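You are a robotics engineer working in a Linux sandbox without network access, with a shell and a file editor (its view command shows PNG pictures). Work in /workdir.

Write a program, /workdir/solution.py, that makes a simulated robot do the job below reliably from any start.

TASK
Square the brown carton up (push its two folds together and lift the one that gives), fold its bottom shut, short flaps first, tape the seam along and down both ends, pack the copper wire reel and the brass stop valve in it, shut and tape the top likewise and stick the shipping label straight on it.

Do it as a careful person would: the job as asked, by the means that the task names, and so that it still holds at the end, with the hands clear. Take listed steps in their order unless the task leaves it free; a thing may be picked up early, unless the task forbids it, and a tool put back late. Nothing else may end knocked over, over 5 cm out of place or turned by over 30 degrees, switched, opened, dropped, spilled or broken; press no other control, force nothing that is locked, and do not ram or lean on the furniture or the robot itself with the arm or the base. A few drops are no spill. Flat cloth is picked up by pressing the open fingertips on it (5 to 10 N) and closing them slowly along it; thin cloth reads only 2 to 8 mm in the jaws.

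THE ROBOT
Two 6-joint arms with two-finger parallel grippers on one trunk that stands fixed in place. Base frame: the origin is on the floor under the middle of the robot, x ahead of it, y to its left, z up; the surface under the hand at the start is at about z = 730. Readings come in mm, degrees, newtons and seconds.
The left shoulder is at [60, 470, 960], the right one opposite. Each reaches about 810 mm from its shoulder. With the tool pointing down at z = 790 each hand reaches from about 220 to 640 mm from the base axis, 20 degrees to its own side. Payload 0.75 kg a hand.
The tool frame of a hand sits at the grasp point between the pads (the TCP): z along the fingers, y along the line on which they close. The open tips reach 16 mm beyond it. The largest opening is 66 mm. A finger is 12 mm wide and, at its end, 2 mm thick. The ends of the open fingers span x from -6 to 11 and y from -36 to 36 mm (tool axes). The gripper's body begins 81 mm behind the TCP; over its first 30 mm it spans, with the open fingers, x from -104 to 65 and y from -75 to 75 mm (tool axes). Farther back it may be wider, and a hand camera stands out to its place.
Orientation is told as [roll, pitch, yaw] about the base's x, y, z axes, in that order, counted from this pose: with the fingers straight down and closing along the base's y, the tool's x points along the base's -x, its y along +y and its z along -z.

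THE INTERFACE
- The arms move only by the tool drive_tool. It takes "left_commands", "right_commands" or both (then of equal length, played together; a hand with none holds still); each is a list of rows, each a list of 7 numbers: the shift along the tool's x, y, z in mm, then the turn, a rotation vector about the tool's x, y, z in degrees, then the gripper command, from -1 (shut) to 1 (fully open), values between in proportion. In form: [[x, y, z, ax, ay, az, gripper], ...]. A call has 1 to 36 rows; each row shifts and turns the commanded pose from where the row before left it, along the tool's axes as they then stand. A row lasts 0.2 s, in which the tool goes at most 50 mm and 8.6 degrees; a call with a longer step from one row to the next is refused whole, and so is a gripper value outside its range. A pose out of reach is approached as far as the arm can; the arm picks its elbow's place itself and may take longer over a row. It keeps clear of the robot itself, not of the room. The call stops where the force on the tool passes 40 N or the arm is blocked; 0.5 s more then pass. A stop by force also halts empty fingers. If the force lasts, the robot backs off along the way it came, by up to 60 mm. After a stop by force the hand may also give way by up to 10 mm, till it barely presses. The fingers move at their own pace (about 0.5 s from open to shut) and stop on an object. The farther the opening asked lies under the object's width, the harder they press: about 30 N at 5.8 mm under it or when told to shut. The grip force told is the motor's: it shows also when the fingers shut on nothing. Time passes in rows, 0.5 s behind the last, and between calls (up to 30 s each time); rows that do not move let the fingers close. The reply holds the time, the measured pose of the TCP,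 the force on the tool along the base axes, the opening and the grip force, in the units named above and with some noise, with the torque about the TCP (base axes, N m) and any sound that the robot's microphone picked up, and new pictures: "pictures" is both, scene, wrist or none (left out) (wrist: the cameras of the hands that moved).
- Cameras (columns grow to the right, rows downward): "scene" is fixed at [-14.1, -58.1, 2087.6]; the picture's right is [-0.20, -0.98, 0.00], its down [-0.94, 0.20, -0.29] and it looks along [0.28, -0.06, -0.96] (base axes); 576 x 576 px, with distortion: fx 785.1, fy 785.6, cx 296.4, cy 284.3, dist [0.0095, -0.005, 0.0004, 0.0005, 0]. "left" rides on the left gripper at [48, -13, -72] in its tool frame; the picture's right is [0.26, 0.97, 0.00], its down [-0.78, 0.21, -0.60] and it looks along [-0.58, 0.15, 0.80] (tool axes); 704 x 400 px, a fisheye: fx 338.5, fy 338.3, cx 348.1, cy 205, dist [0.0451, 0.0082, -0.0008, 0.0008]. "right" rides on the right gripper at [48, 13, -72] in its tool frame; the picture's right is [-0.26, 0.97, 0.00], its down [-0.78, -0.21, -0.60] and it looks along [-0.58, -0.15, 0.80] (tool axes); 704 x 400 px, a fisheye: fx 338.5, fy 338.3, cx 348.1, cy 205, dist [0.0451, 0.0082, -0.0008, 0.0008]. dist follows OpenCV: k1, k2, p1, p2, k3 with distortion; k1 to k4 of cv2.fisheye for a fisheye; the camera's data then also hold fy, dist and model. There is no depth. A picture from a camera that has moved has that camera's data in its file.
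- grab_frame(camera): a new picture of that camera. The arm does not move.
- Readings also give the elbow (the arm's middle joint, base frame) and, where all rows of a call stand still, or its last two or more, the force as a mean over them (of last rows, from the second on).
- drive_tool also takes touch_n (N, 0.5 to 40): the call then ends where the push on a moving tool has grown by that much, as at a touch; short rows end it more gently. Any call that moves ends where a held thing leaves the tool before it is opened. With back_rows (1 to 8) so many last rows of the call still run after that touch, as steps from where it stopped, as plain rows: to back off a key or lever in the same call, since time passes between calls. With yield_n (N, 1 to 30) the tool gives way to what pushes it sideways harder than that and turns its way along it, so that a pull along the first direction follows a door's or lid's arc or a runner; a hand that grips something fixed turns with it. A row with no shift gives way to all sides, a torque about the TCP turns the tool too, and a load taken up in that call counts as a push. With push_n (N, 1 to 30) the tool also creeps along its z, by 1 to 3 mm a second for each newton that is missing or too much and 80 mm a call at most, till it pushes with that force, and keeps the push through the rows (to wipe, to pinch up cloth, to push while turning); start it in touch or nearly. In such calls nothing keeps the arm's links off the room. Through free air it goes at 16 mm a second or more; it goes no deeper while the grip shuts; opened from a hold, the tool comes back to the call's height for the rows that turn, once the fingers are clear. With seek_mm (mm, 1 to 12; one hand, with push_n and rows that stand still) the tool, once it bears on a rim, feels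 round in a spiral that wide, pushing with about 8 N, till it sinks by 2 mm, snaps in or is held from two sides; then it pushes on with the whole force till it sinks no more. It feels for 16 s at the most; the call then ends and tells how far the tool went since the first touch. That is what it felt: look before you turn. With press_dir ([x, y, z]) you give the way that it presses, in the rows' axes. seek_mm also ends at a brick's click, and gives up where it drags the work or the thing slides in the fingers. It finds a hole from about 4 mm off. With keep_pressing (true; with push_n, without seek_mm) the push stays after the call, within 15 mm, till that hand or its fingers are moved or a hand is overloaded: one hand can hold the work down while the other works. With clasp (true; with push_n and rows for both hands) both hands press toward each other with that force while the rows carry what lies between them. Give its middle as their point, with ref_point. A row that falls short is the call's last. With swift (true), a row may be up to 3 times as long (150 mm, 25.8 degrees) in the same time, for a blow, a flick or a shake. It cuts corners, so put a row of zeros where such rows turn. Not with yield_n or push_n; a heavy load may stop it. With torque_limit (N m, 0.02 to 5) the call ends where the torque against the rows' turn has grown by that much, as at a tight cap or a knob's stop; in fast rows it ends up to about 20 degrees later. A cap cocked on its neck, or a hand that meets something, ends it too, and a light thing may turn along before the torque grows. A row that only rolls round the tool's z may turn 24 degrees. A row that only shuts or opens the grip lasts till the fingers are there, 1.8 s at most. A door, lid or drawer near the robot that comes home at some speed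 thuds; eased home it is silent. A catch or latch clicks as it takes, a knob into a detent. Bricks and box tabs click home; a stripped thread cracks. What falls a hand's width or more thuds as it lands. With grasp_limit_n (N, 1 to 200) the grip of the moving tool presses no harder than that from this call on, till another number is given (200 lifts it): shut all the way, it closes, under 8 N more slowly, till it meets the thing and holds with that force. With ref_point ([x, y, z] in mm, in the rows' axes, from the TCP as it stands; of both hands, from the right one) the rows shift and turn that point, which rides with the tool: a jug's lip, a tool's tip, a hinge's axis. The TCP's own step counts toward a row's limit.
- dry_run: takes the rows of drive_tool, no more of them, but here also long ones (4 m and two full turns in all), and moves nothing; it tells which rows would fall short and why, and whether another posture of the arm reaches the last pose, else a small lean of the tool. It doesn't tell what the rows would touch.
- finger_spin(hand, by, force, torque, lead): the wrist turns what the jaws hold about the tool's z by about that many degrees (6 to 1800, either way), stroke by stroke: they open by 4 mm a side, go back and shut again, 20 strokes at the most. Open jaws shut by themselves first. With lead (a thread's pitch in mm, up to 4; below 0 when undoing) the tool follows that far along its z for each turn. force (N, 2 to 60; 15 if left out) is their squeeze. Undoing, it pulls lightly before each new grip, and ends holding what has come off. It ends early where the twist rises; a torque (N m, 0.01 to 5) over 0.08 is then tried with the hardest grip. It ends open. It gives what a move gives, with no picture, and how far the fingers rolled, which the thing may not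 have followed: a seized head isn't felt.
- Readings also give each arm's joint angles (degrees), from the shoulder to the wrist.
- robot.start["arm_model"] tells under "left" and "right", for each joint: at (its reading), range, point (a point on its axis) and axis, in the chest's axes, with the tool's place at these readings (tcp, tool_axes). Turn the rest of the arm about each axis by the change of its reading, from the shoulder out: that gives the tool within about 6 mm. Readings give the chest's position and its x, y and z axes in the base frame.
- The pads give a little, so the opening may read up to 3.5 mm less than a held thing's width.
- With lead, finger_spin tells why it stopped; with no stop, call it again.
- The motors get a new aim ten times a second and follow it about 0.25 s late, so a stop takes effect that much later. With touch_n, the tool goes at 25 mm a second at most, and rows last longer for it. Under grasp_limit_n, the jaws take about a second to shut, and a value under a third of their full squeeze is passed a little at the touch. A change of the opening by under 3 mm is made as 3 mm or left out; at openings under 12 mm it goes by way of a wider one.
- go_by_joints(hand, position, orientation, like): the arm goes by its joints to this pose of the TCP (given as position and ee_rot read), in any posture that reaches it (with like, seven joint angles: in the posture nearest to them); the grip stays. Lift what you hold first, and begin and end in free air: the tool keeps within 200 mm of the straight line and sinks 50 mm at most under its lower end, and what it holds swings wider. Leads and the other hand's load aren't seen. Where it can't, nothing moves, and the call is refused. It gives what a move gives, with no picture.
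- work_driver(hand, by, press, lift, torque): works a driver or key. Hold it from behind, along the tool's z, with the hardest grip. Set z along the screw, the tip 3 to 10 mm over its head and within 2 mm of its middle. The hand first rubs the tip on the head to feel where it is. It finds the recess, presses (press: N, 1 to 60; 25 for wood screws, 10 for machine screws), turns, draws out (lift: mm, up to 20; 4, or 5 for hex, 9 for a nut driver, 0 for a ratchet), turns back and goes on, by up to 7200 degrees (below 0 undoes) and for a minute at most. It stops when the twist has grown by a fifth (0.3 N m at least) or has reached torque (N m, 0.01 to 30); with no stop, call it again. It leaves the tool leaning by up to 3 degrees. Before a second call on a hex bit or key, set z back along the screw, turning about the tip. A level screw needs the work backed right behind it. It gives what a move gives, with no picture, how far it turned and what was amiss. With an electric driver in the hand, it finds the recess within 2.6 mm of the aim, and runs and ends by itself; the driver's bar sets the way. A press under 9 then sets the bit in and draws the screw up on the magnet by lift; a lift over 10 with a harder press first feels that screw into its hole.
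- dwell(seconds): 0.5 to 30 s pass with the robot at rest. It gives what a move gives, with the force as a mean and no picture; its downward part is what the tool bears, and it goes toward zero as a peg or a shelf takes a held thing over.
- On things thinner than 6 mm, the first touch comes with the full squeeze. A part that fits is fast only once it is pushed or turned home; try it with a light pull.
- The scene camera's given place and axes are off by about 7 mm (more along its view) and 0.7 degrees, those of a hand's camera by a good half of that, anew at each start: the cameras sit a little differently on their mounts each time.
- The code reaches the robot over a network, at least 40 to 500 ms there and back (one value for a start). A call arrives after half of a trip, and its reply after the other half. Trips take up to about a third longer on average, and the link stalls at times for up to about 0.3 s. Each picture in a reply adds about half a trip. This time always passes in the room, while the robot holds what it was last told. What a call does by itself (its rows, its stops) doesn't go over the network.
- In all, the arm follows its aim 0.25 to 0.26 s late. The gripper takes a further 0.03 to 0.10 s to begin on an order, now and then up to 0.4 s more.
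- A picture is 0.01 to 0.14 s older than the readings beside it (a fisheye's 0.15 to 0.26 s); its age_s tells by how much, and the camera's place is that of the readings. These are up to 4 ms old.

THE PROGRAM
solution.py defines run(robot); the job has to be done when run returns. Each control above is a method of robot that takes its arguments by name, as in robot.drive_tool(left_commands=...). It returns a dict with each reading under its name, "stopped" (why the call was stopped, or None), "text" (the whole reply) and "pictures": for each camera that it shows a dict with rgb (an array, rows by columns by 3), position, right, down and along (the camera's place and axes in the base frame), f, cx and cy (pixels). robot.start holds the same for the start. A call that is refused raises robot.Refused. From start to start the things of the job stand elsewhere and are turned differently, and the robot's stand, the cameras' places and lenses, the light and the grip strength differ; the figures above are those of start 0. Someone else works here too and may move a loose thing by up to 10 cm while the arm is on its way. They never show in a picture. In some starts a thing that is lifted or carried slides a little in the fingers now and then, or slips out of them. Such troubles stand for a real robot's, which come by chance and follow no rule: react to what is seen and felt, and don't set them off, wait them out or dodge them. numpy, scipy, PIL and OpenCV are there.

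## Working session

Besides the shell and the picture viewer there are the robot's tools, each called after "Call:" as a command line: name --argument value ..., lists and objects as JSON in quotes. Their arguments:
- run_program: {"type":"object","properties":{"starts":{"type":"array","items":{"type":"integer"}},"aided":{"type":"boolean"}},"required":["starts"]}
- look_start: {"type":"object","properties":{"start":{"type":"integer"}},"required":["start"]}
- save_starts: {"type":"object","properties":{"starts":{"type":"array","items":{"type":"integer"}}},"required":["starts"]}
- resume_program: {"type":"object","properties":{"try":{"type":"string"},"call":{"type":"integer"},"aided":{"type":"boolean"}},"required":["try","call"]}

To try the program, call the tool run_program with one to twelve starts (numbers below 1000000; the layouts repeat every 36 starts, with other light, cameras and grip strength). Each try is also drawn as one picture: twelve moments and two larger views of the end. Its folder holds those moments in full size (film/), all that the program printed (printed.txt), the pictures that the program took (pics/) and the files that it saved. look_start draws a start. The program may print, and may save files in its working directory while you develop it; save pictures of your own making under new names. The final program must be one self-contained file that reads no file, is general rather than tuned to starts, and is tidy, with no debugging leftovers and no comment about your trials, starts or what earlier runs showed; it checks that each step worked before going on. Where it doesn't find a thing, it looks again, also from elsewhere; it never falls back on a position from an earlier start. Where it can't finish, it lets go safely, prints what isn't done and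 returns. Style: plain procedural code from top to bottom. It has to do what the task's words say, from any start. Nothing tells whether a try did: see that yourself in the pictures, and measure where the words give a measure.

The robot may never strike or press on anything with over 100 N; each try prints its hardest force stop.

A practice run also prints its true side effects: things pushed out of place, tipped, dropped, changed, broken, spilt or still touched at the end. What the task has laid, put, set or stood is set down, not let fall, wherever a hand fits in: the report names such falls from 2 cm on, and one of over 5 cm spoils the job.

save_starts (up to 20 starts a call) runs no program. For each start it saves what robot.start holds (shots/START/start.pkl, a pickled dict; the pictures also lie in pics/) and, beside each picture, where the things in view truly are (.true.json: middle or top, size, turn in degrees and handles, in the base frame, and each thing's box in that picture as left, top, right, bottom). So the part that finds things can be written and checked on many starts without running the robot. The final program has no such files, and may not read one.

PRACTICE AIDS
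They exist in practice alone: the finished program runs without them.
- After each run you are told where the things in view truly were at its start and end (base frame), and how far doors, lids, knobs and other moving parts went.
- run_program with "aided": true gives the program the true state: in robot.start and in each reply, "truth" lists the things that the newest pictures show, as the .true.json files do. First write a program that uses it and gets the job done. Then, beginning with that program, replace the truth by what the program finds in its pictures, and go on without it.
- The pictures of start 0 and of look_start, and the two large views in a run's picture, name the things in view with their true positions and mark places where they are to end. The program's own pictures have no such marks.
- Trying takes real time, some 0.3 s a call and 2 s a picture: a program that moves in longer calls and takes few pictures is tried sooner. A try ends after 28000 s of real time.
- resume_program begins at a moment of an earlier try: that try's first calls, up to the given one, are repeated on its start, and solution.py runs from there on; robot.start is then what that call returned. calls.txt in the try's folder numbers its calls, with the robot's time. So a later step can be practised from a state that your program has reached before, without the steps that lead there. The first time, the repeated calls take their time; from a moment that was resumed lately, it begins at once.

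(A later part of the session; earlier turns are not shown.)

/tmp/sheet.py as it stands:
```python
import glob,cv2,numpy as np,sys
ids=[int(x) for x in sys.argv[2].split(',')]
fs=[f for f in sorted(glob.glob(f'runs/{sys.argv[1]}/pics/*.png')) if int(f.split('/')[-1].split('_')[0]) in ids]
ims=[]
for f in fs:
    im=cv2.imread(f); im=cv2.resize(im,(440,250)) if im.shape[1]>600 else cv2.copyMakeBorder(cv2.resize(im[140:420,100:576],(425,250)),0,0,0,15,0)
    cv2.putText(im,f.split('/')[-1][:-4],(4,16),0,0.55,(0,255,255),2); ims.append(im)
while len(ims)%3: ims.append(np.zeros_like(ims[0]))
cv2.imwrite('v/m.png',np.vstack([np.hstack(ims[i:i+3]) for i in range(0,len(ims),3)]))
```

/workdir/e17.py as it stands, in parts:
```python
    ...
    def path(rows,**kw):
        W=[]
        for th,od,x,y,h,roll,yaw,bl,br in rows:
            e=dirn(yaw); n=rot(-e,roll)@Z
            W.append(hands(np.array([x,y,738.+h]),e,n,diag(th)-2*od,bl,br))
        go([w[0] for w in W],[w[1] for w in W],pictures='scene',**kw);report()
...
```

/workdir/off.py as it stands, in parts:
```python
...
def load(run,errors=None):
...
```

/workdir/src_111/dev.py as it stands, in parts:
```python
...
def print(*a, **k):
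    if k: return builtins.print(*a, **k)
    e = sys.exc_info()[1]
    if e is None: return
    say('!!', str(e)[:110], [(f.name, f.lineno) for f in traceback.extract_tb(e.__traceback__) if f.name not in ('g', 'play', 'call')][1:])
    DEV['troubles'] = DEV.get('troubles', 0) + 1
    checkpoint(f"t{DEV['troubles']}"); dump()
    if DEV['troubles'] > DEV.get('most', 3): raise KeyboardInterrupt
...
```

```bash
cd /workdir; export OMP_NUM_THREADS=1 OPENBLAS_NUM_THREADS=1; cat > /tmp/ver.py <<'E'
import glob,cv2,numpy as np,json,os,sys
rows=[]
for d in sorted(glob.glob(f'runs/{sys.argv[1]}_*')):
    fs=sorted(glob.glob(d+'/pics/*.png'));M=[(f,json.load(open(f[:-4]+'.json'))) for f in fs]
    R=[(f,m) for f,m in M if f.endswith('right.png')]
    inside=[f for f,m in R if abs(m['position'][2]-1045)<30 and m['along'][2]<-0.9 and np.hypot(m['position'][0]-400,m['position'][1]+150)<75 and int(os.path.basename(f)[:3])>200]
    names=[os.path.basename(f)[:-4].split('_') for f in fs]
    ends=[(fs[i+1],fs[i+2]) for i in range(len(fs)-2) if names[i][1]=='scene' and names[i+1][1]==names[i+2][1]=='right' and M[i+1][1]['position'][2]<1030 and abs(M[i+1][1]['position'][0]-M[i+2][1]['position'][0])>250]
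    last=[f for f in fs if f.endswith('scene.png')][-1]
    t=[cv2.resize(cv2.imread(f)[:330,80:620],(216,132)) for f in [inside[-1],*ends[0],*ends[-1]]]+[cv2.resize(cv2.imread(last)[170:370,240:568],(216,132))]
    cv2.putText(t[0],d.split('start')[1],(4,16),0,0.55,(0,255,255),2);rows.append(np.hstack(t))
cv2.imwrite('v/m.png',np.vstack(rows[:6]));cv2.imwrite('v/m2.png',np.vstack(rows[6:]))
E
python3 /tmp/ver.py 111; ls runs/111_start148/pics/*.png | sed 's/.*\///; s/.png//' | tr '\n' ' '
```

```text
000_left 000_right 000_scene 005_left 006_right 009_left 010_right 012_left 013_right 016_left 017_right 020_left 021_right 022_scene 024_left 025_right 026_scene 028_left 029_right 032_left 033_right 035_left 036_right 043_left 047_left 060_left 061_right 062_scene 065_left 066_right 067_scene 073_left 074_right 075_scene 077_left 078_right 079_scene 085_left 086_right 087_scene 089_left 090_right 091_scene 111_left 112_right 115_left 116_right 118_left 119_right 121_left 122_right 125_left 126_right 127_scene 129_left 130_right 131_scene 133_left 134_right 136_left 137_right 139_left 140_right 144_left 145_right 146_scene 148_left 149_right 150_scene 185_left 186_right 187_scene 200_left 201_right 202_scene 211_left 212_right 213_scene 227_left 228_right 229_scene 236_right 237_scene 238_left 240_right 243_right 246_right 251_right 279_left 280_right 281_scene 285_right 289_right 297_left 298_right 299_scene 316_left 317_right 318_scene 325_left 326_right 327_scene 330_right 333_right 343_right 347_left 350_left 361_right 364_right 375_right 377_left 378_right 379_scene 389_left 390_right 391_scene 401_left 402_right 403_scene 409_right 410_scene 411_left 413_right 416_right 419_right 423_right 450_left 451_right 452_scene 456_right 460_right 463_left 466_left 470_scene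 485_left 486_right 487_scene 
```

View /workdir/v/m.png

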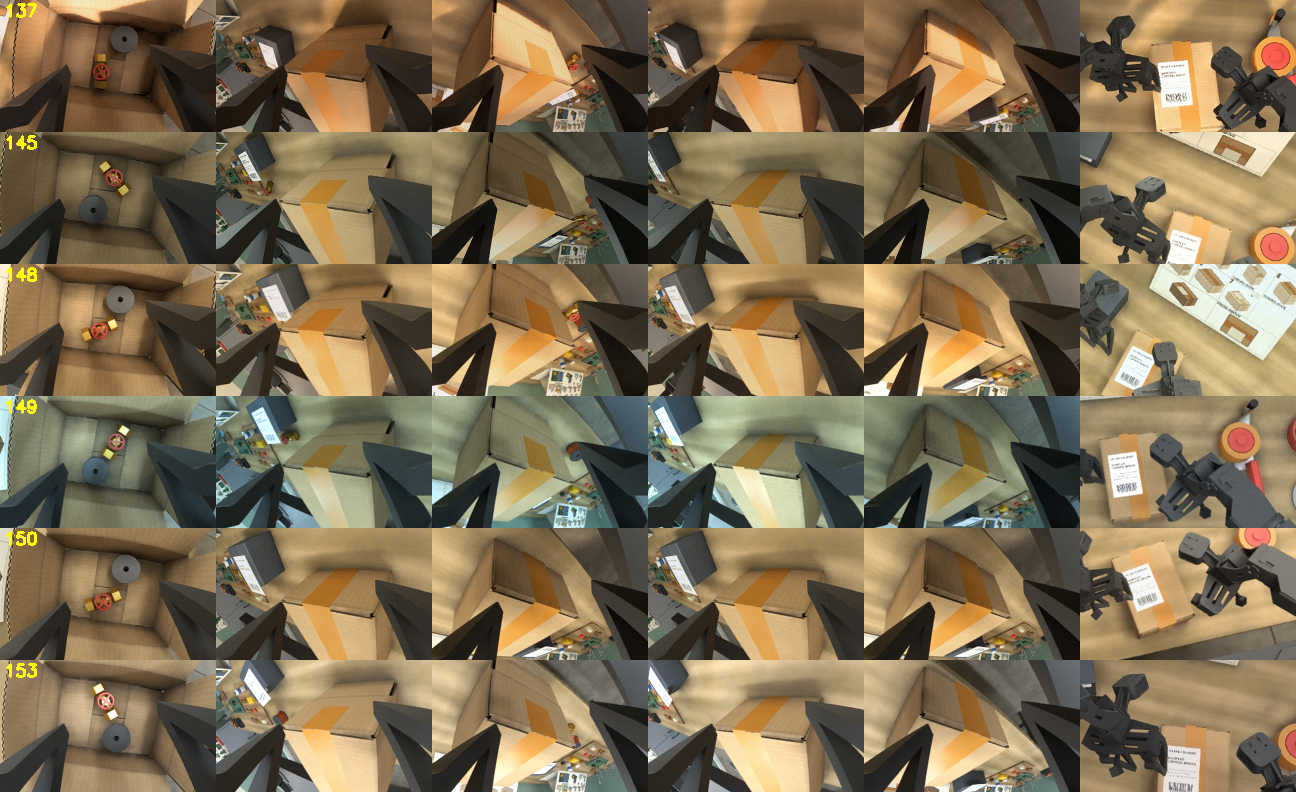

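View /workdir/v/m2.png

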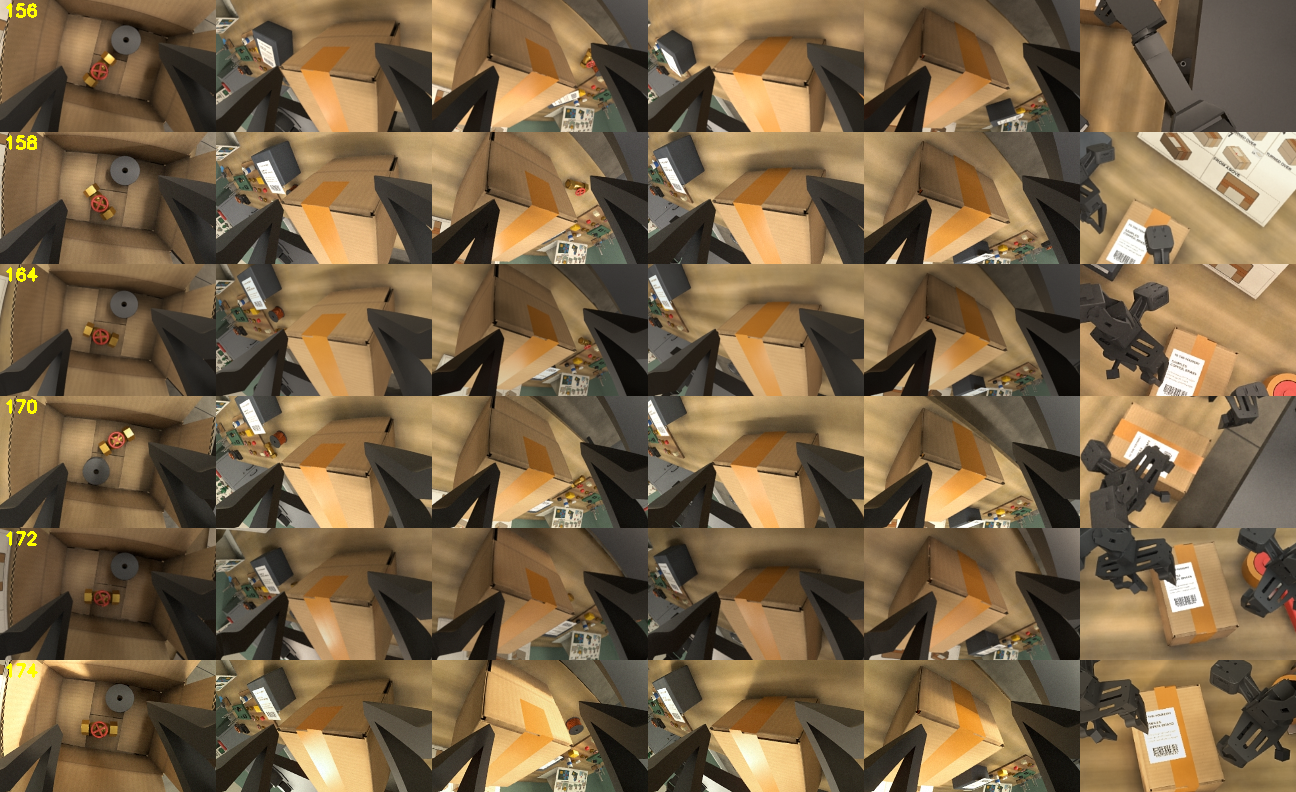

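```bash
cd /workdir; export OMP_NUM_THREADS=1 OPENBLAS_NUM_THREADS=1; sed -n '62,100p' runs/111_start148/calls.txt | tr '\n' ';'; echo; sed -n '36,58p' runs/110_start118/calls.txt | tr '\n' ';'; python3 /tmp/sheet.py 111_start148 85,86,87,89,90,91,111,112,127,144,145,146; ls runs/111_start148/film; sed -n '50,101p' src/d_plan.py
```

```text
62 155.4 s grab_frame;63 158.7 s drive_tool;64 158.7 s grab_frame;65 158.9 s grab_frame;66 159.1 s grab_frame;67 176.4 s drive_tool;68 179.2 s drive_tool;69 180.6 s drive_tool;70 182.8 s drive_tool;71 182.9 s grab_frame;72 183.0 s grab_frame;73 183.2 s grab_frame;74 188.1 s drive_tool;75 188.2 s grab_frame;76 188.3 s grab_frame;77 188.5 s grab_frame;78 191.5 s drive_tool;79 192.9 s drive_tool;80 194.0 s drive_tool;81 195.0 s drive_tool;82 196.1 s drive_tool;83 197.1 s drive_tool;84 198.1 s drive_tool;85 199.1 s drive_tool;86 200.1 s drive_tool;87 201.1 s drive_tool;88 202.2 s drive_tool;89 202.9 s go_by_joints;90 203.8 s go_by_joints;91 206.4 s drive_tool;92 209.0 s drive_tool;93 213.3 s drive_tool;94 218.2 s drive_tool;95 218.3 s grab_frame;96 218.5 s grab_frame;97 225.9 s drive_tool;98 226.0 s grab_frame;99 226.2 s grab_frame;100 229.8 s drive_tool;
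36 108.5 s grab_frame;37 108.8 s grab_frame;38 109.1 s grab_frame;39 116.2 s drive_tool;40 116.3 s grab_frame;41 116.6 s grab_frame;42 116.9 s grab_frame;43 120.7 s drive_tool;44 123.9 s drive_tool;45 124.8 s go_by_joints;46 125.7 s go_by_joints;47 128.4 s drive_tool;48 131.2 s drive_tool;49 136.1 s drive_tool;50 141.4 s drive_tool;51 141.6 s grab_frame;52 141.8 s grab_frame;53 149.2 s drive_tool;54 149.3 s grab_frame;55 149.6 s grab_frame;56 153.2 s drive_tool;57 153.4 s grab_frame;58 153.7 s grab_frame;00_0s.png
01_69s.png
02_142s.png
03_213s.png
04_305s.png
05_431s.png
06_543s.png
07_680s.png
08_790s.png
09_935s.png
10_1075s.png
11_1205s.png

FOLD_EDGE = np.array([-3, 0, 16.0])  # the edge of the fingertips that bears on a fold
OFF_MIDDLE = 16  # the folds are held this much toward the bottom flaps
OPENING = [  # shear, squeeze, slope of the diagonal, height, lean of each hand, share of the way to where it is to stand
    (2, 15, 0, 0, 65, 65, 0), (10, 15, 4, 12, 65, 65, 0), (20, 14, 9, 28, 65, 65, 0), (40, 11, 16, 50, 60, 65, 0),
    (60, 8, 24, 68, 60, 65, 0), (75, 6, 15, 100, 42, 52, 0), (85, 6, 0, 150, 28, 40, 0.3), (105, 6, 0, 185, 22, 42, 0.7),
    (135, 6, 0, 215, 20, 44, 1), (135, 12, 0, 230, 20, 44, 1), (135, 12, 0, 245, 15, 15, 1)]
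GUN_GRIP = np.array([-36, 17, 34.0]), DOWN  # the gun's pose in the tool's axes
GUN_LOAD = 4.3, GUN_GRIP[0] + GUN_GRIP[1] @ [20, -8, 26]
ROLLER = np.array([141, -50.5, 28])
HELD_ROLLER = GUN_GRIP[0] + GUN_GRIP[1] @ ROLLER
LEANS = {LEFT: (0, -10, -20, 10, 20, -30, 30, -45, 45), RIGHT: (-20, -30, -10, 0)}  # for the reel and the valve
TAIL = {UPSIDE_DOWN: 48, UPRIGHT: 44}  # how far down the end walls the tape goes; the top's must not meet the bottom's


def whole(stages):
    return sum(stages.values(), [])


def unzip(pairs):
    return [pair[0] for pair in pairs], [pair[1] for pair in pairs]


def at_folds(middle, along, up, shear, squeeze, leans, wide=0, dip=0):
    """Both hands on the two folds that are pushed together."""
    span = np.sqrt(220**2 + 150**2 + 2 * 220 * 150 * cos(shear)) + shear / 30 + wide
    turns = [frame(s * cos(lean) * along - sin(lean) * up, -s * sin(lean) * along - cos(lean) * up)
             for s, lean in zip((1, -1), leans)]
    turns[0] = rot(np.cross(Z, turns[0][:, 2]), dip) @ turns[0]
    return [(middle - s * along * span / 2 - axes @ FOLD_EDGE - off * along, axes, s * squeeze * along)
            for s, axes, off in zip((1, -1), turns, (20 * sin(dip), 0))]


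def beside_folds(flat, height, wide):
    return at_folds(own(flat, [75, -OFF_MIDDLE, 4.6 + height]), heading(flat[3]), Z, 2, 0, (65, 65), wide)


def pressed(pair, *forces):
    """A pair of waypoints at which the hands also press down."""
    return [(p, axes, push - force * Z) for (p, axes, push), force in zip(pair, forces)]


def opening_way(flat, stand):
    """From the first push on the folds to the carton hanging over the place where it is to stand, open and overbent."""
    start, way = own(flat, [75, -OFF_MIDDLE, 4]), []
    for shear, squeeze, slope, height, *leans, share in OPENING:
        along = heading(flat[3] + share * (-90 - flat[3]))
        way.append(at_folds(start + share * (stand[:3] - start) * [1, 1, 0] + height * Z, cos(slope) * along + sin(slope) * Z,
                            cos(slope) * Z - sin(slope) * along, shear, squeeze, leans))
    return way
```

View /workdir/runs/111_start148/film.png

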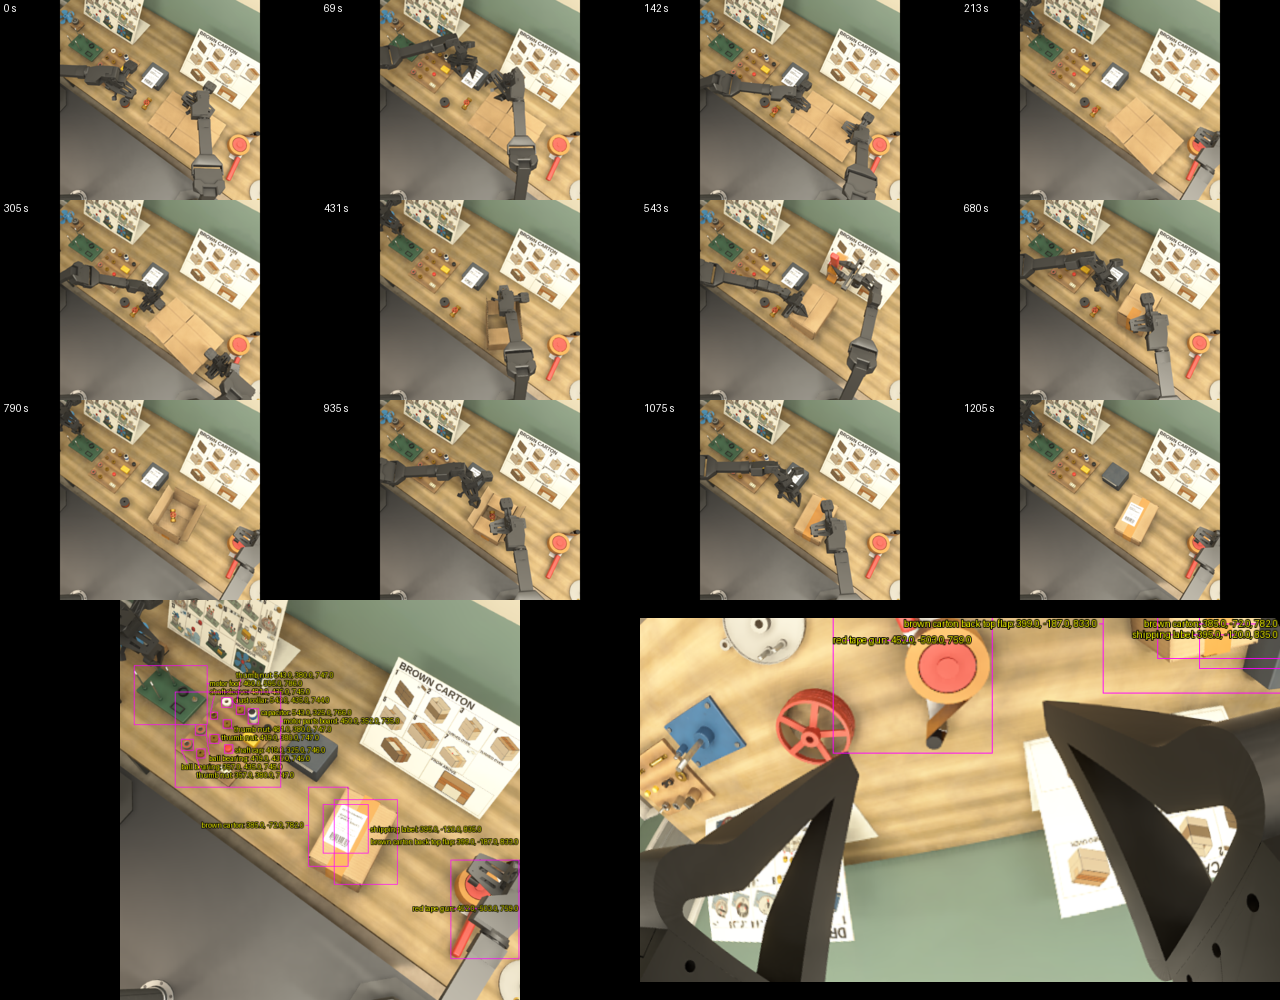

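```bash
cd /workdir; cmp solution.py runs/111_start174/solution.py && echo same as tested; head -24 solution.py; grep -n -i "DEV\|open(\|pickle\|truth\|imwrite\|np.load\|np.save\|trial\|start [0-9]" solution.py; grep -n "print(" solution.py; python3 - <<'E'
import ast,re,collections
s=open('solution.py').read();t=ast.parse(s)
uses=collections.Counter(n.id for n in ast.walk(t) if isinstance(n,ast.Name) and isinstance(n.ctx,ast.Load))
defs=[n.name for n in t.body if isinstance(n,(ast.FunctionDef,ast.ClassDef))]+[x.id for n in t.body if isinstance(n,ast.Assign) for y in n.targets for x in ast.walk(y) if isinstance(x,ast.Name)]
print('unused:',[d for d in defs if not uses[d]])
E
```

```text
same as tested
"""Erects a carton, tapes its bottom, packs it, tapes its top and labels it.

Lengths are in mm, angles in degrees, forces in N, places in the base frame. A pose is (position, axes);
a waypoint is a pose, with the force that the tool is to exert there as an optional third member.
"""
import re
from contextlib import suppress

import cv2
import numpy as np
from scipy.sparse import coo_matrix
from scipy.sparse.csgraph import connected_components
from scipy.spatial.transform import Rotation

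X, Y, Z = np.eye(3)
LEFT, RIGHT = HANDS = ("left", "right")
SIDE = {LEFT: 1, RIGHT: -1}
OTHER = {LEFT: RIGHT, RIGHT: LEFT}
TABLE = 730.0
STATE = {}  # the robot, its last reply, and what has been found out about the room


class Trouble(Exception):
    """A step has not worked."""
2124:            print(f"Trouble: {trouble}.")
2140:            print("Not done: " + "; ".join(words for words, _ in STEPS[done:]) + ".")
2144:    print("The carton is packed, taped and labelled.")
unused: []
```

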